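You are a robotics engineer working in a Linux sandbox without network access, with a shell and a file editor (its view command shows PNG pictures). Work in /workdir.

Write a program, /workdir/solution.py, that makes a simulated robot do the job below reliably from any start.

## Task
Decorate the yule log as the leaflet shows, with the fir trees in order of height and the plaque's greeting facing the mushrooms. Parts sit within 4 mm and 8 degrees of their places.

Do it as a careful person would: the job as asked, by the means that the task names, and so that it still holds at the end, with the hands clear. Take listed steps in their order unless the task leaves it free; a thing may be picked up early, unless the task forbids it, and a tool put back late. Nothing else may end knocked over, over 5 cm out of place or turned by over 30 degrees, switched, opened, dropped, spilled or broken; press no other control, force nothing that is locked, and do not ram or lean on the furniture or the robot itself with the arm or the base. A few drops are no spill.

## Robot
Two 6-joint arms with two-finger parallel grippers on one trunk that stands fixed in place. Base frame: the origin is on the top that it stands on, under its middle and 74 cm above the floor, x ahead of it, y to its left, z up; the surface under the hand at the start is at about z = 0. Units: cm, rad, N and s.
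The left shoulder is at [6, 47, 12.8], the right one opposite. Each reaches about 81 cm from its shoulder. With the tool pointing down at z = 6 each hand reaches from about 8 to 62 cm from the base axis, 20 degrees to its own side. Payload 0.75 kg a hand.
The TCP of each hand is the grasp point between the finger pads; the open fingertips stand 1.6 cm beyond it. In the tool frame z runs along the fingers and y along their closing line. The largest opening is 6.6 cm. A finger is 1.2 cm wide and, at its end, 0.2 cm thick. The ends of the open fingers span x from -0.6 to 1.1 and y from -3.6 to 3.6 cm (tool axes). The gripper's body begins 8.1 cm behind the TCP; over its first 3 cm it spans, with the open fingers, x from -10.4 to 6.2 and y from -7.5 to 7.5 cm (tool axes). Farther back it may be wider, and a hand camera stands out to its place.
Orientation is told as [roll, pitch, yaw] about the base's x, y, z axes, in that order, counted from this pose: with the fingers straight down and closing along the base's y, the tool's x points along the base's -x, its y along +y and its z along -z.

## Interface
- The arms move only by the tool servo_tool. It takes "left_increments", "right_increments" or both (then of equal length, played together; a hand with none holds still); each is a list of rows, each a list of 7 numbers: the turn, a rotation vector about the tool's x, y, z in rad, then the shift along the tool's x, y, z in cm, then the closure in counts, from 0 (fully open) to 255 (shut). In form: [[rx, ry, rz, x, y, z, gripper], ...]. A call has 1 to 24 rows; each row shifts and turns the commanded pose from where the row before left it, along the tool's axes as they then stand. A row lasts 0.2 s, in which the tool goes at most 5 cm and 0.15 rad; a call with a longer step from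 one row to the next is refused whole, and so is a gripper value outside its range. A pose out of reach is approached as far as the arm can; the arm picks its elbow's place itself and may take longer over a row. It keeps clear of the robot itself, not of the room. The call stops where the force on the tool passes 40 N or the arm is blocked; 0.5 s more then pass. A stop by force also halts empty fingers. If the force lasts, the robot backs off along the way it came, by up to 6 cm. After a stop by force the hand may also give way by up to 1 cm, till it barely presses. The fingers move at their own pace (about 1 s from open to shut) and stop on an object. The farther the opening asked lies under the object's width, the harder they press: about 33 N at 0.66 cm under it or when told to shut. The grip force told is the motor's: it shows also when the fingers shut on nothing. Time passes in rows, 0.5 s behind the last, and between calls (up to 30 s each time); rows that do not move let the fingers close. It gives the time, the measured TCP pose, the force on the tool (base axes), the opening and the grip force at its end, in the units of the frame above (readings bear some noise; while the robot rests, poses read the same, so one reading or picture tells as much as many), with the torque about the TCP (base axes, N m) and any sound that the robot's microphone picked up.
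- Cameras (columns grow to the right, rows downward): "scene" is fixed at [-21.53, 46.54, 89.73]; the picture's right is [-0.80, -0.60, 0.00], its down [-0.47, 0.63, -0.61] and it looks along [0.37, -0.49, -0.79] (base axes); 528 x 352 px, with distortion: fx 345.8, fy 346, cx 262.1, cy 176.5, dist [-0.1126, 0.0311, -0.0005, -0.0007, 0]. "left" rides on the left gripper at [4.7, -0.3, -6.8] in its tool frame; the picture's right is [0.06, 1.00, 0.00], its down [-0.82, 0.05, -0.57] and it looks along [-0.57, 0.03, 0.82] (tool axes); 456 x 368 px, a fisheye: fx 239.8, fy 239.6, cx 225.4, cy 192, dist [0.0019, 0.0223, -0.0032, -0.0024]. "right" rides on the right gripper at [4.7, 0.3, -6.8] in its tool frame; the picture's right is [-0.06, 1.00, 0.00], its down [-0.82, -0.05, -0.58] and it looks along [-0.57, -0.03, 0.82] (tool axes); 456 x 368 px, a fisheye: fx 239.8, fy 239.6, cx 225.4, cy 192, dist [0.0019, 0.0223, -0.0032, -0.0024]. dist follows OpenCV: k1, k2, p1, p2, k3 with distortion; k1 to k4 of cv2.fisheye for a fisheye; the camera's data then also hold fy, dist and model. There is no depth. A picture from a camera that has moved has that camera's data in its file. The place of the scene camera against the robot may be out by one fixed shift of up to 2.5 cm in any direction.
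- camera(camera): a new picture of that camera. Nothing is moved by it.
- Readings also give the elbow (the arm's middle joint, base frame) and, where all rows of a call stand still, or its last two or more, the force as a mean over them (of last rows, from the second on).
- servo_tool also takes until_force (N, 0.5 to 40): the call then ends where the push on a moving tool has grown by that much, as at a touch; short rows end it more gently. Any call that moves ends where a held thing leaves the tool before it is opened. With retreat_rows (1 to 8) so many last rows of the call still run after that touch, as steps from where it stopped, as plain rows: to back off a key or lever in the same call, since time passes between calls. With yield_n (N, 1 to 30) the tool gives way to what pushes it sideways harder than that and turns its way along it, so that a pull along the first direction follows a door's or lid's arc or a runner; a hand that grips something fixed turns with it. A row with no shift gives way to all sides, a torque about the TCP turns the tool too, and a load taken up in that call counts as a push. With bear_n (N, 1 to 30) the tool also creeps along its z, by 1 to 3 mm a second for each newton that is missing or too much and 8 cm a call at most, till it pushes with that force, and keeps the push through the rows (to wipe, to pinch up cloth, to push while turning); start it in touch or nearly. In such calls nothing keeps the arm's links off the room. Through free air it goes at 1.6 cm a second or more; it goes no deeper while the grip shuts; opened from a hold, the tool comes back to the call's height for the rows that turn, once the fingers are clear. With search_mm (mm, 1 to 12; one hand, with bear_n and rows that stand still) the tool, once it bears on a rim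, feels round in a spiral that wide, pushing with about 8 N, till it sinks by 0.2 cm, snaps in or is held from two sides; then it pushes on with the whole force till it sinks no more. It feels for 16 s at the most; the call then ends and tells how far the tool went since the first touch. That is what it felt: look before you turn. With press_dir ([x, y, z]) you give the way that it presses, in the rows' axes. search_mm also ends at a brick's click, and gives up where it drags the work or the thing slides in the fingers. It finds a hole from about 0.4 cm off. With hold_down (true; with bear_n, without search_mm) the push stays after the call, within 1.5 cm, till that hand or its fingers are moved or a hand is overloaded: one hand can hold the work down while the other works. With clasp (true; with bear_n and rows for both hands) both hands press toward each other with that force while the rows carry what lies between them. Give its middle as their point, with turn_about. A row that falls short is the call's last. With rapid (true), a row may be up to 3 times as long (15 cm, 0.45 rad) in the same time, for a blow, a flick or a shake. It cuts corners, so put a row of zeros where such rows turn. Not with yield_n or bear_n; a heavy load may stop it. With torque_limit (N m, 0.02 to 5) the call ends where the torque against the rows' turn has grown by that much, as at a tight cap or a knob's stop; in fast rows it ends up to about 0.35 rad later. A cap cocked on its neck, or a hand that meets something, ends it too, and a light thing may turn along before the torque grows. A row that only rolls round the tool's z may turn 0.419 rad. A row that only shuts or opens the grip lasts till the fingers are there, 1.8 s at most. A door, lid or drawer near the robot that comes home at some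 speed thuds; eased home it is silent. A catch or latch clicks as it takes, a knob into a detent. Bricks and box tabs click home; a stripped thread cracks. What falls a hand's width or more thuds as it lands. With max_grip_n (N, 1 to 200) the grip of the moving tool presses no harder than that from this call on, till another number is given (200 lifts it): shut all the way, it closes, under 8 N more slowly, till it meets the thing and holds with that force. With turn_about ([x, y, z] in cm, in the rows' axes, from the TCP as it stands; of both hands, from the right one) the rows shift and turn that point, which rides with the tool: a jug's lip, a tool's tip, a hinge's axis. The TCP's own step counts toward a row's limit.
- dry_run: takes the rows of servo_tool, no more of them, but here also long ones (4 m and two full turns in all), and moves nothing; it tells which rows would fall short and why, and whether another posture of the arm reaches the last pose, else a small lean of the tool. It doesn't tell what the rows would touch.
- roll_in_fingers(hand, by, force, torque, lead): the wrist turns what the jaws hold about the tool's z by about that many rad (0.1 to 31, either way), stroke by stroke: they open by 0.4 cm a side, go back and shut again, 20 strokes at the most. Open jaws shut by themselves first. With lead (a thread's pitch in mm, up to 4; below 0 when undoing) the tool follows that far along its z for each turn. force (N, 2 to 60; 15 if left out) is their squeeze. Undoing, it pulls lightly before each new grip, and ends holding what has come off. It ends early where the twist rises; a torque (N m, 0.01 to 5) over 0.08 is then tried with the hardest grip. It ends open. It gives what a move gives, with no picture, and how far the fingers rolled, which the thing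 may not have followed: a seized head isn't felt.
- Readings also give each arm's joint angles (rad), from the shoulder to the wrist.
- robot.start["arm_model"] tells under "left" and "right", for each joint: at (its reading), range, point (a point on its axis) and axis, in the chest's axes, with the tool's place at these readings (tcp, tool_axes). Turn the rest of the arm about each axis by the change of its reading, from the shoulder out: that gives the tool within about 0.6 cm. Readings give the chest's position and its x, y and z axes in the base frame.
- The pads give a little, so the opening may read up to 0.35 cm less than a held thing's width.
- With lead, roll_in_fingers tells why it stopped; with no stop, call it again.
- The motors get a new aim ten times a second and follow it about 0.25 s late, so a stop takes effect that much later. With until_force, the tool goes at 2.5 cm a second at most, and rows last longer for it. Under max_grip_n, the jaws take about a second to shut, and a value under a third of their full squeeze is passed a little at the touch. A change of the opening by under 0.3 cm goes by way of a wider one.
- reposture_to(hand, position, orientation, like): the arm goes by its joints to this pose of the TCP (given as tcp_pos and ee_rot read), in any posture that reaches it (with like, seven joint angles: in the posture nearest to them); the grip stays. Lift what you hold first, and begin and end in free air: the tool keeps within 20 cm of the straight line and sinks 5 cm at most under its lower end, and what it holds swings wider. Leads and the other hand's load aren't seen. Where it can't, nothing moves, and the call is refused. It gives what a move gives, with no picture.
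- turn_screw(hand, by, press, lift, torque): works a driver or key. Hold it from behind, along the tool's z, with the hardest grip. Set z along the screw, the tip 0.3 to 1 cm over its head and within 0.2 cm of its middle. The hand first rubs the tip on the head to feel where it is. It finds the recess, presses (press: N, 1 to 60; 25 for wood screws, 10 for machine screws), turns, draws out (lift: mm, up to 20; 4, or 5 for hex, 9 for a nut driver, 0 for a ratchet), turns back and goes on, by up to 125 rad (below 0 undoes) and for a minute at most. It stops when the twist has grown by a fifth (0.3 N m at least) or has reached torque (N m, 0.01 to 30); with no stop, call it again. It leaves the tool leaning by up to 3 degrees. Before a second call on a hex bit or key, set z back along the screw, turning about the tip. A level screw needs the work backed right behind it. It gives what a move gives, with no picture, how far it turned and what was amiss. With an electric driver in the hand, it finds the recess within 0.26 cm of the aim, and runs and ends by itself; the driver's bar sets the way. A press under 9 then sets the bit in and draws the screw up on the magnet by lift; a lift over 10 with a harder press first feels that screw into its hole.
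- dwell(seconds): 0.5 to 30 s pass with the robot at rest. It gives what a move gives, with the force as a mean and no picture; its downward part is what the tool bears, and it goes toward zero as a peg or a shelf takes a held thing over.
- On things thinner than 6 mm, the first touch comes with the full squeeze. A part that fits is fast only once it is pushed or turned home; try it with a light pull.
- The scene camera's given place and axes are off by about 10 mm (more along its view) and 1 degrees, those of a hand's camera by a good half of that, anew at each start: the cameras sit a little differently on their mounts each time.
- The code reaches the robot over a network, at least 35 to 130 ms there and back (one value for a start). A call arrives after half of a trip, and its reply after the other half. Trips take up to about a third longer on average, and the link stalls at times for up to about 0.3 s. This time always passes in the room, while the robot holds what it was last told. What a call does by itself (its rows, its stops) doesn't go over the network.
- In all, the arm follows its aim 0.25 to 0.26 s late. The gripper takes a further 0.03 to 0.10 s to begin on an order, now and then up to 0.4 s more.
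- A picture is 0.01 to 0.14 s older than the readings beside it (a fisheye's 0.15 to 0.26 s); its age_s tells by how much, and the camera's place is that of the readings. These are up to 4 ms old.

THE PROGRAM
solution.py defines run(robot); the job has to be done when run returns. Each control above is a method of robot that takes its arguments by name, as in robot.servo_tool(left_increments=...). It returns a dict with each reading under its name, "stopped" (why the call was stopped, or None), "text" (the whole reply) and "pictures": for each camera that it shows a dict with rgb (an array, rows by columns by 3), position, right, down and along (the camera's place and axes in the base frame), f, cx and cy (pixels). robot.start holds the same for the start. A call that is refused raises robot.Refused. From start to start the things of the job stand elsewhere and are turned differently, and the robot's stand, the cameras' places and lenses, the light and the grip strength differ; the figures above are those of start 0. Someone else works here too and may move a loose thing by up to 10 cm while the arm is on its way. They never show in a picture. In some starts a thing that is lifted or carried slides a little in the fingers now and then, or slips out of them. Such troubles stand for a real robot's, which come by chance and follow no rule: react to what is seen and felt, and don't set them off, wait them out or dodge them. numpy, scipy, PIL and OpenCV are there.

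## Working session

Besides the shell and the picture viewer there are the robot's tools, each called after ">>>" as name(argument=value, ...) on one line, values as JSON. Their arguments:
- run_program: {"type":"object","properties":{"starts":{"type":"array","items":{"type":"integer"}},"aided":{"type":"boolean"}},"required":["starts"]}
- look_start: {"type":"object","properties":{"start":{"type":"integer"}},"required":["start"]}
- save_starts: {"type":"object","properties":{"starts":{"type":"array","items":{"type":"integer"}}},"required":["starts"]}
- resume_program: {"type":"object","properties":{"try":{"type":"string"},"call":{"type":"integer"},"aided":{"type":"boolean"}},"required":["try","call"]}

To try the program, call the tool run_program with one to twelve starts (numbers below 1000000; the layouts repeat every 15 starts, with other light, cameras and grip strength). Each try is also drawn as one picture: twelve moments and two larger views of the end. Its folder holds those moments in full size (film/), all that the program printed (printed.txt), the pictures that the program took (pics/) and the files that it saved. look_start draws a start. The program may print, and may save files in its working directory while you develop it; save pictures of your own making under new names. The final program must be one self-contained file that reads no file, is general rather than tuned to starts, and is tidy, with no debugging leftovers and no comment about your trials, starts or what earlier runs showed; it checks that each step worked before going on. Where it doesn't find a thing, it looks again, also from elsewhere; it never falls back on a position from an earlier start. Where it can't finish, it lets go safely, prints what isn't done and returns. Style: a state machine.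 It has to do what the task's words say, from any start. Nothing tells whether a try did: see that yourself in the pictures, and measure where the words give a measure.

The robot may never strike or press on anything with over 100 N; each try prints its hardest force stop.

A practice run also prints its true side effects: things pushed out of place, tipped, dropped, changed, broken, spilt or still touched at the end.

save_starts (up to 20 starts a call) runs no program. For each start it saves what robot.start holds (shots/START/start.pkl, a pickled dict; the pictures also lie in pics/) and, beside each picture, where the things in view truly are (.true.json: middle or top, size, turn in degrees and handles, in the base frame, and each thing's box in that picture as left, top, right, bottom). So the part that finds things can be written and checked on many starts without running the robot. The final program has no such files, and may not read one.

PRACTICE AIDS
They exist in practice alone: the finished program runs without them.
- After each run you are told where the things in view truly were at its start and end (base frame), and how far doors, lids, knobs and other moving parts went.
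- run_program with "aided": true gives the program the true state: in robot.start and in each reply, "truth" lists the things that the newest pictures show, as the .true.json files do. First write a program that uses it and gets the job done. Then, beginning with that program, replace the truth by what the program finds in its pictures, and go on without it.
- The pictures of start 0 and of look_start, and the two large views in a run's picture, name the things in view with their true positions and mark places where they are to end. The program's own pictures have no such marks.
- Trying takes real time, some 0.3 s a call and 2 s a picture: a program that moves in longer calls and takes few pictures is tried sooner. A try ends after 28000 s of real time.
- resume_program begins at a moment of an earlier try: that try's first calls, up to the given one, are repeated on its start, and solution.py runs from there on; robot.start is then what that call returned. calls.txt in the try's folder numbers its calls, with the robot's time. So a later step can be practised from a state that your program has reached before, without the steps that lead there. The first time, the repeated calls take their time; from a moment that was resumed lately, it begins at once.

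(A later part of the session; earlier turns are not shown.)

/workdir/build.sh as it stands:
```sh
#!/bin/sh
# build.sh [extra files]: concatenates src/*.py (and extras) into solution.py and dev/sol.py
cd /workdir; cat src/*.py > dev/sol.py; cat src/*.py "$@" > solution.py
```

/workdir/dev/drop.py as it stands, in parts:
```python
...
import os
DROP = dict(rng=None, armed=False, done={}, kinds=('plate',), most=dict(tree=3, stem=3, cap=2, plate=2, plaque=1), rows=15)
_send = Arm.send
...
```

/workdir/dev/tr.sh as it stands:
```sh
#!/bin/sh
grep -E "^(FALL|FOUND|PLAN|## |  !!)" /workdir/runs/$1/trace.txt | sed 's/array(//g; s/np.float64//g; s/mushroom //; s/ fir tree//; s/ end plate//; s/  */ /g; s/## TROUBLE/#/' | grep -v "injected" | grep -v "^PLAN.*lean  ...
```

```bash
cd /workdir; sed -i "s/kinds=('plate',), most=dict(tree=3, stem=3, cap=2/kinds=('tree','stem','cap'), most=dict(tree=2, stem=2, cap=2/" dev/drop.py; grep -n "kinds=" dev/drop.py; ./build.sh dev/trace.py dev/drop.py; cat src/30_vision.py
```

```text
4:DROP = dict(rng=None, armed=False, done={}, kinds=('tree','stem','cap'), most=dict(tree=2, stem=2, cap=2, plate=2, plaque=1), rows=15)


# ---------------------------------------------------------------- seeing

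# How far a thing may be from where it is thought to be: three shifts and three turns.
ON_TABLE, IN_VIEW = (0.6, 0.6, 0.12, 0.004, 0.004, 0.05), (0.4, 0.4, 0.2, 0.004, 0.004, 0.02)
IN_PLACE, OUT_OF_PLACE = (0.1, 0.1, 0.08, 0.015, 0.015, 0.015), (0.4, 0.4, 0.5, 0.12, 0.12, 0.08)


class Picture:
    """A picture of a hand's camera, with the colours balanced so that the table is grey."""

    def __init__(self, data, eye, q, gap):
        self.eye, self.q, self.gap = eye, q, gap
        self.raw = data["rgb"].astype(np.float32)
        self.focal, self.centre = np.array([data["f"], data["fy"]]), np.array([data["cx"], data["cy"]])
        self.bend = np.r_[1.0, data["dist"]]
        self.size = np.array(self.raw.shape[1::-1])
        self.refresh()

    def refresh(self):
        """Takes up the camera's present calibration."""
        self.tool = self.eye.chain.true_pose(self.q)
        self.pose = self.tool @ self.eye.mount
        self.fingers = fingers_of(self.tool, self.gap)
        self.rgb = cv2.GaussianBlur(self.raw * self.eye.gain.astype(np.float32), (0, 0), 0.7)
        self.layers = {}

    def layer(self, colour):
        if colour not in self.layers:
            self.layers[colour] = colour_layer(self.rgb, colour).astype(np.float32)
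        return self.layers[colour]

    def project(self, points):
        local = apply(inverse(self.pose), points)
        off = np.hypot(local[..., 0], local[..., 1]) + 1e-9
        angle = np.minimum(np.arctan2(off, local[..., 2]), 1.5)
        scale = angle * np.polyval(self.bend[::-1], angle ** 2) / off
        return self.centre + self.focal * local[..., :2] * scale[..., None]

    def rays(self, pixels):
        flat = (np.asarray(pixels, float) - self.centre) / self.focal
        off = np.linalg.norm(flat, axis=-1, keepdims=True) + 1e-9
        angle = off
        for _ in range(6):
            angle = off / np.polyval(self.bend[::-1], angle ** 2)
        return np.concatenate([flat / off * np.sin(angle), np.cos(angle)], axis=-1) @ self.pose[:3, :3].T

    def on_level(self, pixels, height):
        rays = self.rays(pixels)
        return self.pose[:3, 3] + rays * ((height - self.pose[2, 3]) / np.minimum(rays[..., 2:], -1e-3))

    def shows(self, pixels, margin=4):
        inside = np.all((pixels > margin) & (pixels < self.size - 1 - margin), axis=-1)
        return inside & (np.linalg.norm(pixels - self.centre, axis=-1) < 250 - margin)

    def first_met(self, pixels, things):
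        """The distance, the thing's number and the colour of what each pixel's ray meets first."""
        rays = self.rays(pixels)
        depth, owner = np.full(len(rays), np.inf), np.full(len(rays), -1)
        colour = np.full(len(rays), None)
        for number, thing in enumerate(things):
            eye, local = apply(inverse(thing.pose), self.pose[:3, 3]), rays @ thing.pose[:3, :3]
            for solid in thing.shape.solids:
                met = solid.depth(eye, local)
                nearer = met < depth
                depth[nearer], owner[nearer], colour[nearer] = met[nearer], number, solid.colour
        return depth, owner, colour

    def sees(self, points, things=()):
        """Which points lie in the picture with nothing in front of them."""
        pixels = self.project(points)
        depth = self.first_met(pixels, [*self.fingers, *things])[0]
        return self.shows(pixels) & (depth > np.linalg.norm(points - self.pose[:3, 3], axis=1) - 0.2)


def sample(image, pixels):
    flat = pixels.reshape(-1, pixels.shape[-2], 2).astype(np.float32)
    values = cv2.remap(image, flat[..., 0], flat[..., 1], cv2.INTER_CUBIC, borderMode=cv2.BORDER_REPLICATE)
    return values.reshape(pixels.shape[:-1] + image.shape[2:])


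class Edges:
    """The points on a thing's outline and marks that a picture should show, in the thing's frame."""

    def __init__(self, picture, thing, others=(), spacing=4.0, hidden=True, plain=False):
        self.picture = picture
        eye = apply(inverse(thing.pose), picture.pose[:3, 3])
        parts = [(*solid.outline(eye, spacing / picture.focal[0]), solid.colour)
                 for solid in thing.shape.solids if solid.colour]
        parts = [(*part[:3], np.full(len(part[0]), part[3], object), np.ones(len(part[0]), bool)) for part in parts]
        if thing.shape.marks:
            parts.append((*thing.shape.marks, np.zeros(len(thing.shape.marks[0]), bool)))
        points, tangents, outward, colours, outline = (np.concatenate(column) for column in zip(*parts))
        pixels = picture.project(apply(thing.pose, points))
        along = picture.project(apply(thing.pose, points + 0.01 * tangents)) - pixels
        normals = unit(along[:, ::-1] * (1, -1))
        away = picture.project(apply(thing.pose, points + 0.01 * unit(outward))) - pixels
        normals *= np.sign((normals * away).sum(axis=1, keepdims=True))
        keep = picture.shows(pixels)
        if hidden and keep.any():
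            k = np.flatnonzero(keep)
            things = [thing, *picture.fingers, *others]
            probes = np.concatenate([pixels[k] + by * normals[k] for by in (-1.5, 0.5, 3.0)])
            depth, owner, colour = (v.reshape(3, -1) for v in picture.first_met(probes, things))
            distance = np.linalg.norm(points[k] - eye, axis=1)
            inside = (owner[0] == 0) & (colour[0] == colours[k])
            clear = np.all((depth[1:] > distance - np.where(owner[1:] == 0, 0.9, 0.1)) & (colour[1:] != colours[k]), axis=0)
            clear &= (colours[k] != "not gold") | (colour[2] == "gold")
            open_mark = np.all((depth > distance - 1.2) & ((owner == 0) | (depth > distance)), axis=0)
            keep[k] = np.where(outline[k], inside & clear, open_mark)
        self.points, self.colours = points[keep], np.where(plain, "any", colours[keep])
        self.pixels, self.normals = pixels[keep], normals[keep]
        self.distances = np.linalg.norm(self.points - eye, axis=1)

    def across(self, pixels):
        """Each point's own layer at the given pixels (points along the last axis but one)."""
        values = np.zeros(pixels.shape[:-1])
        for colour in set(self.colours):
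            k = self.colours == colour
            values[..., k] = sample(self.picture.layer(colour), pixels[..., k, :])
        return values

    def measure(self, reach):
        """How many pixels outward, up to reach, each edge truly lies, and whether it was found."""
        if not len(self.points):
            return np.zeros(0), np.zeros(0, bool)
        steps = np.arange(-reach - 3, reach + 3.01, 0.5)
        pixels = self.pixels + steps[:, None, None] * self.normals
        rgb, share = sample(self.picture.rgb, pixels), self.across(pixels)
        slope = np.linalg.norm(rgb[2:] - rgb[:-2], axis=-1)[3:-3]
        fall = np.maximum(share[:-8] - share[8:], share[2:-6] - share[6:-2]) + (self.colours == "any")
        steps = steps[4:-4]
        before, here, after = slope[:-2], slope[1:-1], slope[2:]
        good = (here >= before) & (here >= after) & (here > 2.5) & (fall[1:-1] > 0.25)
        score = good * fall[1:-1] * np.sqrt(here) * np.exp(-0.5 * (steps[1:-1, None] / reach) ** 2)
        best = score.argmax(axis=0), np.arange(len(self.points))
        bend = np.minimum(before[best] - 2 * here[best] + after[best], -1e-6)
        return steps[1:-1][best[0]] + 0.25 * (before[best] - after[best]) / bend, score[best] > 0

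    def agreement(self, poses, slack):
        """For each pose of the thing, from -1 to 1, how well the colours change within slack of its edges."""
        if len(self.points) < 5:
            return np.zeros(len(poses))
        scores, by = [], np.maximum(2.0, 0.8 * slack * self.picture.focal[0] / self.distances)[:, None]
        for chunk in np.array_split(poses, 1 + len(poses) // 2000):
            pixels = self.picture.project(np.einsum("kij,nj->kni", chunk[:, :3, :3], self.points) + chunk[:, None, :3, 3])
            fall = self.across(pixels - by * self.normals) - self.across(pixels + by * self.normals)
            scores.append((fall * self.picture.shows(pixels)).mean(axis=1))
        return np.concatenate(scores)


class Fit:
    """A thing's pose drawn onto its edges in a picture.

    spread says how far the pose may be from the given one, as six deviations or their covariance: shifts and
    turns along the axes of the pivot, which is the thing's own pose if none is given.
    A plain fit takes edges of any colour.
    """

    def __init__(self, picture, thing, spread, reaches=(8, 5, 3, 2), others=(), pivot=None, hidden=True, plain=False):
        self.picture, self.shape, self.others = picture, thing.shape, others
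        self.pivot = thing.pose if pivot is None else pivot
        self.local = inverse(self.pivot) @ thing.pose
        stiffness = np.linalg.inv(spread if np.ndim(spread) == 2 else variances(spread))
        self.twist = np.zeros(6)
        for reach in reaches:
            edges = Edges(picture, Thing(thing.shape, self.moved(self.twist)), others, hidden=hidden, plain=plain)
            offsets, found = edges.measure(reach)
            points, normals = edges.points[found], edges.normals[found]
            seen = edges.pixels[found] + offsets[found, None] * normals

            def misses(twist):
                return ((picture.project(apply(self.moved(twist), points)) - seen) * normals).sum(axis=1)

            miss = misses(self.twist)
            J = np.array([(misses(self.twist + 1e-5 * axis) - miss) / 1e-5 for axis in np.eye(6)]).T
            step = np.zeros(6)
            for scale in np.maximum(reach / np.array([1.0, 2.0, 3.0, 4.0]), 0.5):
                weight = 1 / (1 + ((miss + J @ step) / scale) ** 2) / (2 * scale) ** 2
                self.information = J.T @ (J * weight[:, None])
                self.doubt = np.linalg.inv(self.information + stiffness)
                step = -self.doubt @ (J.T @ (weight * miss) + stiffness @ self.twist)
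            self.twist = self.twist + step
        self.pose = self.moved(self.twist)
        self.from_camera = inverse(picture.pose) @ self.pose
        self.expected = len(edges.points)
        self.matched = int((np.abs(miss + J @ step) < 1.3).sum())
        self.share = self.matched / max(self.expected, 1)

    def moved(self, twist):
        return self.pivot @ from_twist(twist) @ self.local

    def holds(self, count=12, share=0.55):
        """Whether enough of the outline lies on edges of its colour; where sheen spoils that, other edges count too."""
        return self.matched >= count and (self.share >= share or (self.share >= 0.6 * share and self.cover() > 0.8))

    def cover(self):
        """The share of the outline that lies on edges of any colour."""
        offsets, found = Edges(self.picture, Thing(self.shape, self.pose), self.others, plain=True).measure(2)
        return (found & (np.abs(offsets) < 1.3)).sum() / max(len(found), 1)

    def confirmed(self, cover):
        """Whether that share of the outline lies on edges, and enough of those have the thing's colour."""
        coloured = Fit(self.picture, Thing(self.shape, self.pose), IN_PLACE, (2,), self.others)
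        return self.cover() > cover and coloured.holds(6, 0.4)


def fit_either(picture, thing, others, pivot, narrow, wide):
    """The fit, by colours or plain, that lies best on the edges; one in the wide spread has to be clearly better."""
    options = [(Fit(picture, thing, spread, reaches, others, pivot, plain=plain), handicap + 0.015 * plain)
               for spread, reaches, handicap in ((narrow, (7, 4, 3, 2), 0.0), (wide, (14, 10, 6, 4, 3, 2), 0.09))
               for plain in (False, True)]
    return max(options, key=lambda option: option[0].cover() - option[1])[0]


def slid(pictures, thing, reach, step, turns=(0.0,), others=()):
    """The pose, of those slid and turned on the table around the thing's, that suits the pictures best."""
    slides = np.arange(-reach, reach + 1e-6, step)
    best, best_pose = -1.0, thing.pose
    for turn in turns:
        turned = Thing(thing.shape, pose(thing.pose[:3, 3], (0, 0, turn)) @ shifted(thing.pose, -thing.pose[:3, 3]))
        poses = np.array([shifted(turned.pose, (x, y, 0)) for x in slides for y in slides])
        scores = sum(Edges(picture, turned, others, spacing=6.0).agreement(poses, step) for picture in pictures)
        if scores.max() > best:
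            best, best_pose = scores.max(), poses[scores.argmax()]
    return best_pose, best / len(pictures)


def blobs(picture, colour, height, level=0.5):
    """The patches of a colour, largest first, each as its points on the level of that height."""
    mask = cv2.morphologyEx((picture.layer(colour) > level).astype(np.uint8), cv2.MORPH_OPEN, np.ones((3, 3)))
    count, labels, stats, _ = cv2.connectedComponentsWithStats(mask)
    out = []
    for label in 1 + np.argsort(-stats[1:, cv2.CC_STAT_AREA]):
        if stats[label, cv2.CC_STAT_AREA] >= 20:
            out.append(picture.on_level(np.argwhere(labels == label)[:, ::-1], height))
    return out


class Eye:
    """A hand's camera: its place on the hand and its colour balance."""

    MOUNTS = {"left": [4.522, -0.289, -6.846, -0.4932, -0.4657, 1.4595],
              "right": [4.532, 0.29, -6.85, -0.4741, -0.503, 1.574]}

    def __init__(self, name, chain):
        self.name, self.chain = name, chain
        self.mount = from_twist(self.MOUNTS[name])
        self.gain = np.ones(3)

    def calibrate(self, pictures):
        self.balance(pictures)
        self.find_mount(pictures)
        for picture in pictures:
            picture.refresh()

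    def balance(self, pictures):
        """Takes the table, the commonest thing around the robot's foot, for grey."""
        floor = np.array([(x, y, 0) for x in range(0, 24) for y in range(-36, 37)], float)
        colours = np.vstack([sample(p.raw, p.project(floor[p.sees(floor)])[None])[0] for p in pictures
                             if p.sees(floor).any()])
        plain = colours[(np.ptp(colours, axis=1) < 0.25 * colours.max(axis=1)) & (colours.min(axis=1) > 45)]
        self.gain = TABLE_GREY / np.median(plain, axis=0)

    def find_mount(self, pictures):
        """Finds the camera's place on the hand from the open fingers' edges."""
        nominal = from_twist(self.MOUNTS[self.name])
        spread = np.array([0.4, 0.4, 0.5, 0.008, 0.008, 0.008])
        information, pull = np.diag(1 / spread ** 2), np.zeros(6)
        fits = []
        for picture in pictures:
            self.mount = nominal
            picture.refresh()
            fingers = Thing(finger_edges(FULL_GAP), picture.tool)
            fits.append(Fit(picture, fingers, spread, (40, 30, 20, 12, 8, 5, 3, 2, 2), pivot=picture.pose, hidden=False))
        for fit in fits:
            if fit.matched > 0.8 * max(other.matched for other in fits):
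                information += fit.information
                pull += (fit.information + np.diag(1 / spread ** 2)) @ fit.twist
        self.mount = nominal @ inverse(from_twist(np.linalg.solve(information, pull)))
```

>>> run_program(starts=[2,3,6,8,9,10], aided=true)

```text
start 2: the program ran to its end; ended at 2110 s after 855 calls; force stops 0; side effects: none; picture: runs/038_start2/film.png
truly, at the start (base frame, cm): chocolate end plate middle [17.2, 30.7, 4.6], turned -84.0 degrees; chocolate end plate middle [17.8, 25.2, 4.6], turned -84.0 degrees; greeting plaque middle [18.5, 19.7, 2.7], turned 6.0 degrees; tall fir tree middle [25.6, -36.2, 4.8], turned 69.0 degrees; medium fir tree middle [23.3, -42.3, 4.3], turned 69.0 degrees; small fir tree middle [28.0, -30.0, 3.9], turned 69.0 degrees; mushroom stem middle [1.1, 22.3, 1.7], turned 116.0 degrees; mushroom cap middle [11.6, -22.5, 0.9], turned 89.0 degrees; mushroom stem middle [4.9, 28.8, 1.7], turned 110.0 degrees; mushroom cap middle [10.2, -31.1, 0.9], turned 109.0 degrees; mushroom stem middle [1.7, 11.7, 1.7], turned 85.0 degrees; mushroom cap middle [4.2, -31.7, 0.9], turned 69.0 degrees; yule log leaflet middle [36.8, 0.6, 14.5], turned -91.0 degrees; yule log middle [16.5, -2.2, 3.8], turned -90.0 degrees; chocolate rack middle [17.8, 25.2, 0.9], turned -84.0 degrees; tree block middle [25.6, -36.2, 1.5], turned -111.0 degrees
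truly, at the end (base frame, cm): chocolate end plate middle [17.2, 30.7, 4.6], turned -84.0 degrees; chocolate end plate middle [17.8, 25.2, 4.6], turned -84.0 degrees; greeting plaque middle [18.5, 19.7, 2.7], turned 6.0 degrees; tall fir tree middle [19.1, 7.3, 9.4], turned 4.0 degrees; medium fir tree middle [13.6, -38.6, 1.6], turned 37.0 degrees; small fir tree middle [19.1, -2.3, 8.5], turned -130.0 degrees; mushroom stem middle [11.5, 6.5, 2.5], turned 35.0 degrees; mushroom cap middle [11.4, 6.2, 4.3], turned 118.0 degrees; mushroom stem middle [11.2, 0.4, 2.5], turned -105.0 degrees; mushroom cap middle [11.4, 8.7, 2.2], turned 138.0 degrees; mushroom stem middle [11.5, -10.5, 2.5], turned 104.0 degrees; mushroom cap middle [11.6, -10.5, 4.3], turned -180.0 degrees; chocolate rack middle [17.8, 25.2, 0.9], turned -84.0 degrees; tree block middle [25.8, -36.2, 1.5], turned -110.0 degrees; yule log middle [16.5, -2.0, 3.8], turned -90.0 degrees; yule log leaflet middle [36.8, 0.6, 14.5], turned -91.0 degrees
carry tall fir tree injected slip
carry medium fir tree injected slip
search medium fir tree a tree is nowhere to be seen
GIVEN UP medium fir tree
carry left stem injected slip
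carry left stem injected slip
carry middle cap injected slip
carry left cap injected slip
choose left cap no grip brings the left cap to its place
insert left cap the left cap does not go in
choose middle cap no grip brings the middle cap to its place
search middle cap a cap is nowhere to be seen
GIVEN UP middle cap
The yule log is decorated.

start 3: the program ran to its end; ended at 1711 s after 654 calls; force stops 0; side effects: none; picture: runs/038_start3/film.png
truly, at the start (base frame, cm): chocolate end plate middle [26.2, 36.7, 4.6], turned -69.0 degrees; chocolate end plate middle [28.2, 31.5, 4.6], turned -69.0 degrees; greeting plaque middle [30.2, 26.4, 2.7], turned 21.0 degrees; tall fir tree middle [20.0, -30.9, 4.8], turned 76.0 degrees; medium fir tree middle [18.3, -37.2, 4.3], turned 76.0 degrees; small fir tree middle [21.6, -24.5, 3.9], turned 76.0 degrees; mushroom stem middle [1.2, 30.7, 1.7], turned 54.0 degrees; mushroom cap middle [7.6, -19.1, 0.9], turned 126.0 degrees; mushroom stem middle [13.8, 24.5, 1.7], turned 68.0 degrees; mushroom cap middle [7.4, -26.2, 0.9], turned 77.0 degrees; mushroom stem middle [4.2, 19.5, 1.7], turned 120.0 degrees; mushroom cap middle [-0.1, -30.8, 0.9], turned 75.0 degrees; chocolate rack middle [28.2, 31.5, 0.9], turned -69.0 degrees; yule log leaflet middle [35.9, -3.6, 14.5], turned -93.0 degrees; tree block middle [20.0, -30.9, 1.5], turned -104.0 degrees; yule log middle [16.5, 2.8, 3.8], turned -90.0 degrees
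truly, at the end (base frame, cm): chocolate end plate middle [26.2, 36.7, 4.6], turned -69.0 degrees; chocolate end plate middle [28.2, 31.5, 4.6], turned -69.0 degrees; greeting plaque middle [30.2, 26.4, 2.7], turned 21.0 degrees; tall fir tree middle [19.1, 12.1, 9.4], turned 9.0 degrees; medium fir tree middle [19.1, 6.9, 8.9], turned 148.0 degrees; small fir tree middle [19.1, 2.5, 8.5], turned -111.0 degrees; mushroom stem middle [11.5, 11.2, 2.5], turned -6.0 degrees; mushroom cap middle [11.4, -5.7, 4.3], turned 136.0 degrees; mushroom stem middle [11.2, 5.3, 2.5], turned -2.0 degrees; mushroom cap middle [7.1, 1.3, 1.0], turned -172.0 degrees; mushroom cap middle [11.3, 5.2, 4.3], turned 171.0 degrees; tree block middle [19.9, -31.0, 1.5], turned -105.0 degrees; chocolate rack middle [28.2, 31.5, 0.9], turned -69.0 degrees; yule log leaflet middle [35.9, -3.6, 14.5], turned -93.0 degrees; yule log middle [16.5, 2.7, 3.8], turned -90.0 degrees
carry tall fir tree injected slip
carry medium fir tree injected slip
carry middle stem injected slip
fetch middle stem the stem is not where it was
carry right stem injected slip
carry middle cap injected slip
carry left cap injected slip
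choose left cap no grip brings the left cap to its place
choose left cap no grip brings the left cap to its place
choose left cap no grip brings the left cap to its place
choose left cap no grip brings the left cap to its place
GIVEN UP left cap
The yule log is decorated.

start 6: the program ran to its end; ended at 2507 s after 1152 calls; force stops 0; side effects: none; picture: runs/038_start6/film.png
truly, at the start (base frame, cm): chocolate end plate middle [29.2, 37.7, 4.6], turned -59.0 degrees; chocolate end plate middle [32.0, 33.0, 4.6], turned -59.0 degrees; greeting plaque middle [34.8, 28.2, 2.7], turned 31.0 degrees; tall fir tree middle [20.0, -31.4, 4.8], turned 83.0 degrees; medium fir tree middle [19.2, -38.0, 4.3], turned 83.0 degrees; small fir tree middle [20.8, -24.9, 3.9], turned 83.0 degrees; mushroom stem middle [17.8, 29.9, 1.7], turned 65.0 degrees; mushroom cap middle [3.6, -13.4, 0.9], turned 72.0 degrees; mushroom stem middle [0.9, 32.1, 1.7], turned 96.0 degrees; mushroom cap middle [5.9, -23.8, 0.9], turned 127.0 degrees; mushroom stem middle [1.9, 20.0, 1.7], turned 119.0 degrees; mushroom cap middle [-0.3, -31.3, 0.9], turned 122.0 degrees; yule log leaflet middle [32.9, 0.5, 14.5], turned -90.0 degrees; chocolate rack middle [32.0, 33.0, 0.9], turned -59.0 degrees; yule log middle [16.5, 2.8, 3.8], turned -90.0 degrees; tree block middle [20.0, -31.4, 1.5], turned -97.0 degrees
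truly, at the end (base frame, cm): chocolate end plate middle [29.2, 37.7, 4.6], turned -59.0 degrees; chocolate end plate middle [32.0, 33.0, 4.6], turned -59.0 degrees; greeting plaque middle [34.8, 28.2, 2.7], turned 31.0 degrees; tall fir tree middle [19.2, 12.1, 9.4], turned -76.0 degrees; medium fir tree middle [5.6, -1.9, 1.6], turned -144.0 degrees; small fir tree middle [19.2, 2.6, 8.5], turned 79.0 degrees; mushroom stem middle [11.5, -5.6, 2.5], turned -140.0 degrees; mushroom cap middle [11.4, 5.4, 4.3], turned -28.0 degrees; mushroom stem middle [11.5, 11.3, 2.5], turned -43.0 degrees; mushroom cap middle [11.5, 11.4, 4.3], turned 67.0 degrees; mushroom stem middle [11.3, 5.4, 2.5], turned -143.0 degrees; mushroom cap middle [0.6, -23.3, 0.9], turned 104.0 degrees; tree block middle [20.3, -31.1, 1.5], turned -97.0 degrees; chocolate rack middle [32.0, 33.0, 0.9], turned -59.0 degrees; yule log middle [16.5, 2.9, 3.8], turned -90.0 degrees; yule log leaflet middle [32.9, 0.5, 14.5], turned -90.0 degrees
carry tall fir tree injected slip
carry medium fir tree injected slip
search medium fir tree a tree is nowhere to be seen
GIVEN UP medium fir tree
carry right stem injected slip
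carry middle stem injected slip
carry middle cap injected slip
carry right cap injected slip
insert right cap the right cap does not go in
insert right cap the right cap does not go in
insert right cap the right cap does not go in
insert right cap the right cap does not go in
insert right cap the right cap does not go in
GIVEN UP right cap
The yule log is decorated.

start 8: the program ran to its end; ended at 1588 s after 633 calls; force stops 0; side effects: none; picture: runs/038_start8/film.png
truly, at the start (base frame, cm): chocolate end plate middle [20.2, 37.1, 4.6], turned -92.0 degrees; chocolate end plate middle [20.0, 31.6, 4.6], turned -92.0 degrees; greeting plaque middle [19.7, 26.1, 2.7], turned -2.0 degrees; tall fir tree middle [22.3, -30.2, 4.8], turned 80.0 degrees; medium fir tree middle [21.2, -36.8, 4.3], turned 80.0 degrees; small fir tree middle [23.4, -23.7, 3.9], turned 80.0 degrees; mushroom stem middle [0.5, 25.3, 1.7], turned 59.0 degrees; mushroom cap middle [13.1, -22.7, 0.9], turned 122.0 degrees; mushroom stem middle [3.6, 30.7, 1.7], turned 76.0 degrees; mushroom cap middle [8.6, -33.9, 0.9], turned 94.0 degrees; mushroom stem middle [1.5, 18.2, 1.7], turned 126.0 degrees; mushroom cap middle [1.2, -29.4, 0.9], turned 107.0 degrees; yule log leaflet middle [34.5, 2.7, 14.5], turned -87.0 degrees; tree block middle [22.3, -30.2, 1.5], turned -100.0 degrees; yule log middle [16.5, -2.2, 3.8], turned -90.0 degrees; chocolate rack middle [20.0, 31.6, 0.9], turned -92.0 degrees
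truly, at the end (base frame, cm): chocolate end plate middle [20.2, 37.1, 4.6], turned -92.0 degrees; chocolate end plate middle [20.0, 31.6, 4.6], turned -92.0 degrees; greeting plaque middle [19.7, 26.1, 2.7], turned -2.0 degrees; tall fir tree middle [19.1, 7.0, 9.4], turned 82.0 degrees; medium fir tree middle [16.4, -34.4, 1.6], turned -62.0 degrees; small fir tree middle [19.1, -2.5, 8.5], turned 60.0 degrees; mushroom stem middle [11.5, 6.3, 2.5], turned -111.0 degrees; mushroom cap middle [11.1, 0.2, 4.3], turned 173.0 degrees; mushroom stem middle [11.5, -10.7, 2.5], turned -53.0 degrees; mushroom cap middle [11.6, -10.6, 4.3], turned -99.0 degrees; mushroom stem middle [11.2, 0.2, 2.5], turned -126.0 degrees; mushroom cap middle [11.5, 6.2, 4.3], turned -104.0 degrees; tree block middle [22.2, -30.4, 1.5], turned -99.0 degrees; chocolate rack middle [20.0, 31.6, 0.9], turned -92.0 degrees; yule log leaflet middle [34.5, 2.7, 14.5], turned -87.0 degrees; yule log middle [16.5, -2.3, 3.8], turned -90.0 degrees
carry tall fir tree injected slip
carry medium fir tree injected slip
choose medium fir tree  grip brings the medium fir tree to its place
choose medium fir tree  grip brings the medium fir tree to its place
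choose medium fir tree  grip brings the medium fir tree to its place
GIVEN UP medium fir tree
carry middle stem injected slip
carry left stem injected slip
carry right cap injected slip
carry middle cap injected slip
The yule log is decorated.

start 9: the program ran to its end; ended at 1512 s after 623 calls; force stops 0; side effects: yl stem1 on the floor; picture: runs/038_start9/film.png
truly, at the start (base frame, cm): chocolate end plate middle [28.7, 30.7, 4.6], turned -69.0 degrees; chocolate end plate middle [30.7, 25.6, 4.6], turned -69.0 degrees; greeting plaque middle [32.6, 20.5, 2.7], turned 21.0 degrees; tall fir tree middle [21.6, -31.7, 4.8], turned 92.0 degrees; medium fir tree middle [21.8, -38.3, 4.3], turned 92.0 degrees; small fir tree middle [21.4, -25.1, 3.9], turned 92.0 degrees; mushroom stem middle [0.3, 32.1, 1.7], turned 94.0 degrees; mushroom cap middle [2.0, -19.2, 0.9], turned 87.0 degrees; mushroom stem middle [15.7, 23.4, 1.7], turned 85.0 degrees; mushroom cap middle [10.3, -33.0, 0.9], turned 121.0 degrees; mushroom stem middle [3.0, 19.6, 1.7], turned 96.0 degrees; mushroom cap middle [0.4, -29.8, 0.9], turned 112.0 degrees; yule log leaflet middle [34.3, -9.8, 14.5], turned -87.0 degrees; chocolate rack middle [30.7, 25.6, 0.9], turned -69.0 degrees; tree block middle [21.6, -31.7, 1.5], turned -88.0 degrees; yule log middle [16.5, -2.2, 3.8], turned -90.0 degrees
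truly, at the end (base frame, cm): chocolate end plate middle [28.7, 30.7, 4.6], turned -69.0 degrees; chocolate end plate middle [30.7, 25.6, 4.6], turned -69.0 degrees; greeting plaque middle [32.6, 20.5, 2.7], turned 21.0 degrees; tall fir tree middle [19.2, 7.1, 9.4], turned 94.0 degrees; medium fir tree middle [19.1, 2.0, 8.9], turned 175.0 degrees; small fir tree middle [19.2, -2.5, 8.5], turned -126.0 degrees; mushroom stem middle [11.5, -10.7, 2.5], turned 35.0 degrees; mushroom cap middle [11.2, 0.3, 4.3], turned -4.0 degrees; mushroom cap middle [13.0, -30.7, 0.9], turned -36.0 degrees; mushroom stem middle [11.3, 0.3, 2.5], turned -171.0 degrees; mushroom cap middle [11.5, -10.6, 4.3], turned 105.0 degrees; tree block middle [21.6, -31.7, 1.5], turned -88.0 degrees; chocolate rack middle [30.7, 25.6, 0.9], turned -69.0 degrees; yule log leaflet middle [34.3, -9.8, 14.5], turned -87.0 degrees; yule log middle [16.5, -2.2, 3.8], turned -90.0 degrees
carry tall fir tree injected slip
carry medium fir tree injected slip
carry middle stem injected slip
carry left stem injected slip
search left stem a stem is nowhere to be seen
GIVEN UP left stem
carry middle cap injected slip
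carry right cap injected slip
The yule log is decorated.

start 10: the program ran to its end; ended at 2251 s after 987 calls; force stops 0; side effects: none; picture: runs/038_start10/film.png
truly, at the start (base frame, cm): chocolate end plate middle [16.1, 32.0, 4.6], turned -90.0 degrees; chocolate end plate middle [16.1, 26.5, 4.6], turned -90.0 degrees; greeting plaque middle [16.2, 21.0, 2.7], turned 0.0 degrees; tall fir tree middle [19.9, -32.5, 4.8], turned 90.0 degrees; medium fir tree middle [19.8, -39.1, 4.3], turned 90.0 degrees; small fir tree middle [19.9, -25.9, 3.9], turned 90.0 degrees; mushroom stem middle [5.8, 31.3, 1.7], turned 111.0 degrees; mushroom cap middle [2.1, -17.8, 0.9], turned 110.0 degrees; mushroom stem middle [1.1, 18.9, 1.7], turned 78.0 degrees; mushroom cap middle [2.4, -30.3, 0.9], turned 60.0 degrees; mushroom stem middle [2.0, 8.3, 1.7], turned 123.0 degrees; mushroom cap middle [11.1, -34.8, 0.9], turned 94.0 degrees; yule log leaflet middle [35.4, 1.6, 14.5], turned -90.0 degrees; yule log middle [16.5, -2.2, 3.8], turned -90.0 degrees; tree block middle [19.9, -32.5, 1.5], turned -90.0 degrees; chocolate rack middle [16.1, 26.5, 0.9], turned -90.0 degrees
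truly, at the end (base frame, cm): chocolate end plate middle [16.1, 32.0, 4.6], turned -90.0 degrees; chocolate end plate middle [16.1, 26.5, 4.6], turned -90.0 degrees; greeting plaque middle [16.2, 21.0, 2.7], turned 0.0 degrees; tall fir tree middle [19.2, 7.0, 9.4], turned -6.0 degrees; medium fir tree middle [19.2, 1.9, 8.9], turned -167.0 degrees; small fir tree middle [19.2, -2.6, 8.5], turned 39.0 degrees; mushroom stem middle [11.6, -10.8, 2.5], turned 44.0 degrees; mushroom cap middle [11.3, 0.3, 4.3], turned 41.0 degrees; mushroom stem middle [11.3, 0.3, 2.5], turned 122.0 degrees; mushroom cap middle [3.1, -25.3, 0.9], turned 167.0 degrees; mushroom stem middle [11.6, 6.3, 2.5], turned -136.0 degrees; mushroom cap middle [11.6, -10.8, 4.3], turned 168.0 degrees; tree block middle [20.0, -32.7, 1.5], turned -90.0 degrees; chocolate rack middle [16.1, 26.5, 0.9], turned -90.0 degrees; yule log middle [16.5, -2.3, 3.8], turned -90.0 degrees; yule log leaflet middle [35.4, 1.6, 14.5], turned -90.0 degrees
carry tall fir tree injected slip
carry medium fir tree injected slip
carry left stem injected slip
carry middle stem injected slip
carry left cap injected slip
carry right cap injected slip
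insert left cap the left cap does not go in
fetch left cap the cap is not where it was
fetch left cap the cap is not where it was
insert left cap the left cap does not go in
insert left cap the left cap does not go in
GIVEN UP left cap
The yule log is decorated.
```

```bash
cd /workdir; for s in 2 3 6 8 10; do echo "--- $s"; dev/tr.sh 038_start$s 30; done
```

```text
--- 2
FALL tree row 5 at [ 20.63 -27.57 15.33] gap 0.02
FOUND [24, 25, 26] [ 32.79 -40.06 1.5 ] ([ 33.27, -40.23, 1.61]), 110) truth ([34.4, -40.1, 1.8], 109)
PLAN [ 33.27 -40.23 1.61] lean 110 [('right', (10.0), 80)] tree [ 5.68 -14.66 3.14]
PLAN [ 2. -16. 1.76] lean 109 [('right', (1.3), 52)]
FALL tree row 3 at [ 20.41 -36.04 9.81] gap 0.0
# search medium a tree is nowhere to be seen
## GIVEN UP medium
FALL stem row 2 at [ 1.92 15.72 6.48] gap 0.0
FOUND [63, 64, 65] [-1.44 19.82 1.5 ] ([-1.65, 19.53, 1.15]), 90) truth ([-0.7, 19.7, 1.0], 91)
FOUND [66, 67, 68] [ 3.73 28.35 1.5 ] ([ 3.88, 28.6 , 1.69]), 0) truth ([4.9, 28.8, 1.7], 0)
PLAN [-1.65 19.53 1.15] lean 90 [('left', (7.5), 46)] stem [ 2. -16. 0.]
 !! ['heard: thud']
FALL stem row 9 at [11.27 3.25 10.75] gap 0.0
FOUND [84, 85, 86] [11.01 -4.16 1.5 ] ([10.93, -3.75, 1.97]), 94) truth ([11.9, -3.4, 1.8], 91)
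PLAN [10.93 -3.75 1.97] lean 94 [('right', (24.4), 90)] stem [ 15.54 -28.56 1.04]
PLAN [ 14. -28. 1.04] lean 90 [('right', (7.4), 46)] stem [ 14. -28. 0.]
FALL cap row 7 at [ 8.84 -6.54 7.89] gap 0.02
FOUND [111, 112, 113] [ 10.24 -25.5 1.5 ] ([ 11.01, -25.37, 1.52]), 120) truth ([12.0, -25.0, 1.5], 120)
FALL cap row 8 at [11.21 -0.06 9.78] gap 0.0
FOUND [126, 127, 128] [ 11.27 -15.67 1.5 ] ([ 11.2 , -15.64, 1.69]), 13) truth ([12.2, -15.4, 1.7], 0)
# choose left cap no grip brings the left cap to its place
# insert left cap the left cap does not go in
FOUND [147, 148, 149] [ 11.06 -15.86 1.5 ] ([ 11.16, -15.73, 1.7 ]), 0) truth ([12.2, -15.4, 1.7], 0)
# choose middle cap no grip brings the middle cap to its place
# search middle cap a cap is nowhere to be seen
## GIVEN UP middle cap
--- 3
 !! ['heard: thud']
FALL tree row 13 at [ 18.64 -15.92 23.6 ] gap 0.0
FOUND [24, 25, 26] [ 8.19 -20.38 1.5 ] ([ 8.2 , -21.43, 1.75]), 107) truth ([8.3, -21.6, 1.7], 109)
PLAN [ 8.2 -21.43 1.75] lean 107 [('left', (1.8), 60)]
FALL tree row 7 at [ 21.47 -16.74 15.7 ] gap 0.0
FOUND [39, 40, 41] [ 6.45 -16.77 1.5 ] ([ 6.24, -16.55, 1.78]), 109) truth ([6.2, -16.5, 1.6], 109)
PLAN [ 6.24 -16.55 1.78] lean 109 [('right', (1.9), 56)]
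 !! ['heard: thud']
FALL stem row 13 at [12.55 9.7 9.64] gap 0.01
# fetch middle stem the stem is not where it was
FOUND [64, 65, 66] [10.08 24.24 1.5 ] ([ 9.96, 24.49, 1.18]), 90) truth ([10.0, 24.1, 1.0], 91)
PLAN [ 9.96 24.49 1.18] lean 90 [('left', (10.3), 60)] stem [ 6. 28. 0.]
FALL stem row 7 at [12.86 6.17 16.45] gap 0.01
FOUND [82, 83, 84] [11.31 17.09 1.5 ] ([11.77, 16.16, 1.95]), 92) truth ([11.8, 15.8, 1.8], 91)
PLAN [11.77 16.16 1.95] lean 92 [('right', (18.3), 70)] stem [ 29.72 -34.38 1.04]
PLAN [ 30. -36. 1.04] lean 90 [('right', (6.2), 46)] stem [ 2. -16. 0.]
FALL cap row 14 at [11.32 5.62 6.53] gap 0.0
FALL cap row 1 at [ 2.94 -25.33 6.01] gap 0.02
# choose left cap no grip brings the left cap to its place
# choose left cap no grip brings the left cap to its place
# choose left cap no grip brings the left cap to its place
# choose left cap no grip brings the left cap to its place
## GIVEN UP left cap
--- 6
 !! ['heard: thud']
FALL tree row 14 at [12.69 -5.71 15.84] gap 0.0
FOUND [24, 25, 26] [ 14.84 -17.13 1.5 ] ([ 14.86, -17.79, 1.64]), 109) truth ([14.7, -17.8, 1.8], 109)
PLAN [ 14.86 -17.79 1.64] lean 109 [('left', (10.0), 80)] tree [13.68 29.34 3.14]
PLAN [10. 28. 1.76] lean 109 [('left', (1.1), 52)]
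 !! ['heard: thud, thud']
FALL tree row 12 at [18.01 -6.9 16.3 ] gap 0.01
FOUND [42, 43, 44] [ 5.92 -2.35 1.5 ] None truth ([5.6, -1.9, 1.6], 109)
# search medium a tree is nowhere to be seen
## GIVEN UP medium
FALL stem row 1 at [13.51 24.93 8.33] gap 0.0
FOUND [66, 67, 68] [19.9 29.37 1.5 ] ([20.5 , 29.18, 1.17]), 91) truth ([20.6, 29.2, 1.0], 91)
PLAN [20.5 29.18 1.17] lean 91 [('left', (17.9), 70)] stem [23.54 28.56 1.04]
PLAN [22. 28. 1.04] lean 90 [('left', (6.4), 46)] stem [10. 28. 0.]
FALL stem row 3 at [ 7.59 16.75 10.3 ] gap 0.0
FOUND [87, 88, 89] [ 2.8 22.6 1.5] ([ 2.76, 23.2 , 1.09]), 92) truth ([2.7, 23.1, 1.0], 91)
PLAN [ 2.76 23.2 1.09] lean 92 [('left', (11.0), 60)] stem [ 2. 24. 0.]
FALL cap row 9 at [10.43 -2.63 9.65] gap 0.0
FOUND [111, 112, 113] [ 9.43 -7.81 1.5 ] ([ 9.59, -8.18, 1.94]), 30) truth ([9.6, -8.0, 2.0], 12)
PLAN [ 9.59 -8.18 1.94] lean 30 [('right', (0.8), 15)]
FALL cap row 11 at [ 4.38 -19.09 5.56] gap 0.02
# insert right cap the right cap does not go in
# insert right cap the right cap does not go in
# insert right cap the right cap does not go in
# insert right cap the right cap does not go in
# insert right cap the right cap does not go in
## GIVEN UP right cap
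--- 8
 !! ['heard: thud']
FALL tree row 13 at [19.68 2.8 14.32] gap 0.0
FOUND [24, 25, 26] [ 6. -12.6 1.5] ([ 6.86, -12.38, 2.09]), 93) truth ([7.0, -12.3, 2.0], 92)
PLAN [ 6.86 -12.38 2.09] lean 93 [('left', (3.4), 60)]
 !! ['heard: thud']
FALL tree row 10 at [21.26 -7.38 15.05] gap 0.0
FOUND [39, 40, 41] [ 15.74 -34.81 1.5 ] ([ 16.17, -34.52, 1.59]), 110) truth ([16.4, -34.4, 1.6], 109)
# choose medium no grip brings the medium fir tree to its place
FOUND [45, 46, 47] [ 15.52 -34.98 1.5 ] ([ 16.18, -34.47, 1.6 ]), 111) truth ([16.4, -34.4, 1.6], 109)
# choose medium no grip brings the medium fir tree to its place
FOUND [51, 52, 53] [ 15.43 -34.95 1.5 ] ([ 16.21, -34.46, 1.62]), 109) truth ([16.4, -34.4, 1.6], 109)
# choose medium no grip brings the medium fir tree to its place
## GIVEN UP medium
FALL stem row 10 at [ 9.97 7.21 14.03] gap 0.0
FOUND [66, 67, 68] [15.64 16.77 1.5 ] ([16.01, 16.87, 1.21]), 90) truth ([16.2, 16.7, 1.0], 91)
PLAN [16.01 16.87 1.21] lean 90 [('left', (18.9), 70)] stem [ 0.36 20. 1.04]
PLAN [ 2. 20. 1.04] lean 90 [('left', (7.1), 46)] stem [ 6. 24. 0.]
FALL stem row 4 at [11.18 6.52 7.31] gap 0.01
FOUND [87, 88, 89] [ 2.04 21.14 1.5 ] ([ 2.13, 22.02, 1.15]), 91) truth ([2.2, 21.8, 1.0], 91)
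PLAN [ 2.13 22.02 1.15] lean 91 [('left', (11.1), 53)] stem [ 2. 24. 0.]
FALL cap row 4 at [ 10.18 -25.82 6.58] gap 0.01
FALL cap row 10 at [ 5.31 -13.19 12.07] gap 0.01
--- 10
FALL tree row 6 at [ 17.28 -24.26 12.74] gap 0.0
FOUND [24, 25, 26] [ 32.84 -36.9 1.5 ] ([ 33.12, -36.82, 1.86]), 110) truth ([33.2, -37.0, 1.8], 109)
PLAN [ 33.12 -36.82 1.86] lean 110 [('right', (2.9), 60)]
FALL tree row 12 at [ 14.81 -28.66 13.64] gap 0.01
FOUND [39, 40, 41] [ 9.39 -22.04 1.5 ] ([ 9.18, -20.06, 1.71]), 111) truth ([9.2, -19.7, 1.6], 109)
PLAN [ 9.18 -20.06 1.71] lean 111 [('right', (10.6), 80)] tree [ 5.27 -25.19 2.83]
PLAN [ 2. -24. 1.6] lean 109 [('right', (1.1), 56)]
FALL stem row 3 at [4.46 9.4 6.19] gap 0.0
FALL stem row 7 at [ 5.49 11.49 10.95] gap 0.0
FOUND [75, 76, 77] [-1.39 17.58 1.5 ] ([-2.06, 18.12, 1.1 ]), 91) truth ([-1.9, 18.2, 1.0], 91)
FOUND [78, 79, 80] [ 5.25 30.83 1.5 ] ([ 5.39, 31.13, 1.67]), 0) truth ([5.8, 31.3, 1.7], 0)
PLAN [-2.06 18.12 1.1 ] lean 91 [('left', (7.8), 46)] stem [ 2. 12. 0.]
FALL cap row 10 at [12.92 -4.44 14.81] gap 0.0
FALL cap row 12 at [ 7.25 -23.71 4.51] gap 0.0
# insert left cap the left cap does not go in
# fetch left cap the cap is not where it was
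# fetch left cap the cap is not where it was
# insert left cap the left cap does not go in
# insert left cap the left cap does not go in
## GIVEN UP left cap
```

```bash
cd /workdir; for r in 013 014 015 016 017 018 019 020 023 025 037; do for d in runs/${r}_*; do [ -f $d/printed.txt ] && grep -Hi -E "left the|slip|has left|held thing" $d/printed.txt | cut -c1-200; done; done; ls runs | cut -c1-3 | uniq -c | tr '\n' ' '; grep -E "FALL cap|pic .* truth cap" runs/038_start6/trace.txt | tail -32 | head -12 | cut -c1-220
```

```text
runs/013_start7/printed.txt:<run_path>.Trouble: the left arm was stopped: stopped in row 9 (left hand): the held thing left the tool; the commanded pose is now the measured one
runs/014_start7/printed.txt:<run_path>.Trouble: the left arm was stopped: stopped in row 9 (left hand): the held thing left the tool; the commanded pose is now the measured one
runs/025_start108/printed.txt:carry: the right arm was stopped: stopped in row 6 (right hand): the held thing left the tool; the commanded pose is now the measured one
      1 002       1 003       1 004       2 005       1 006      12 007       1 008       1 009       1 010       1 011       2 012       2 013       2 014       2 015      12 016       2 017       2 018      12 019      12 020       1 021       1 022       4 023       1 024      12 025       2 026       4 027       6 028       1 029       1 030       1 031       1 032       1 033       1 034       8 035       6 036      11 037       6 038   pic 160 right tcp [11.96 -5.43  6.89] gap 3.24 believed [11.75 -5.37  5.78] truth cap [11.9, -5.6, 5.2] yaw 112.0 tilt 180 onlog [-4.6 -8.4  5.2]
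  pic 161 right tcp [11.87 -5.48  6.74] gap 3.24 believed [11.65 -5.42  5.63] truth cap [11.8, -5.7, 5.0] yaw 112.0 tilt 180 onlog [-4.7 -8.5  5. ]
  pic 162 right tcp [11.88 -5.42  6.7 ] gap 3.24 believed [11.65 -5.35  5.58] truth cap [11.8, -5.6, 5.0] yaw 112.0 tilt 180 onlog [-4.7 -8.4  5. ]
  pic 163 right tcp [11.96 -5.49  6.74] gap 3.24 believed [11.73 -5.41  5.63] truth cap [11.9, -5.6, 5.1] yaw 113.0 tilt 179 onlog [-4.6 -8.4  5.1]
  pic 164 right tcp [11.99 -5.43  6.81] gap 3.24 believed [11.76 -5.36  5.7 ] truth cap [11.9, -5.6, 5.1] yaw 112.0 tilt 179 onlog [-4.6 -8.4  5.1]
  pic 165 right tcp [11.96 -5.48  6.65] gap 3.24 believed [11.72 -5.41  5.55] truth cap [11.8, -5.6, 5.0] yaw 112.0 tilt 179 onlog [-4.7 -8.4  5. ]
  pic 166 right tcp [11.96 -5.47  6.67] gap 3.24 believed [11.73 -5.39  5.56] truth cap [11.9, -5.6, 5.0] yaw 112.0 tilt 179 onlog [-4.6 -8.4  5. ]
  pic 167 right tcp [11.96 -5.42  6.66] gap 3.24 believed [11.73 -5.34  5.56] truth cap [11.9, -5.6, 5.0] yaw 112.0 tilt 179 onlog [-4.6 -8.4  5. ]
  pic 168 right tcp [  0.59 -23.32   6.79] gap 5.55 believed [  0.41 -23.33   1.52] truth cap [0.4, -23.5, 0.9] yaw 102.0 tilt 180
  pic 169 right tcp [  0.69 -23.32   4.06] gap 5.55 believed [  0.62 -23.41   1.57] truth cap [0.4, -23.5, 0.9] yaw 102.0 tilt 180
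  pic 170 right tcp [  0.79 -23.23   2.45] gap 3.25 believed [  0.79 -23.23   1.5 ] truth cap [0.4, -23.3, 0.9] yaw 103.0 tilt 180
  pic 171 right tcp [11.39 -5.3   7.8 ] gap 3.25 believed [11.52 -5.45  6.77] truth cap [11.3, -5.3, 6.2] yaw -107.0 tilt 179 onlog [-5.2 -8.1  6.2]
```

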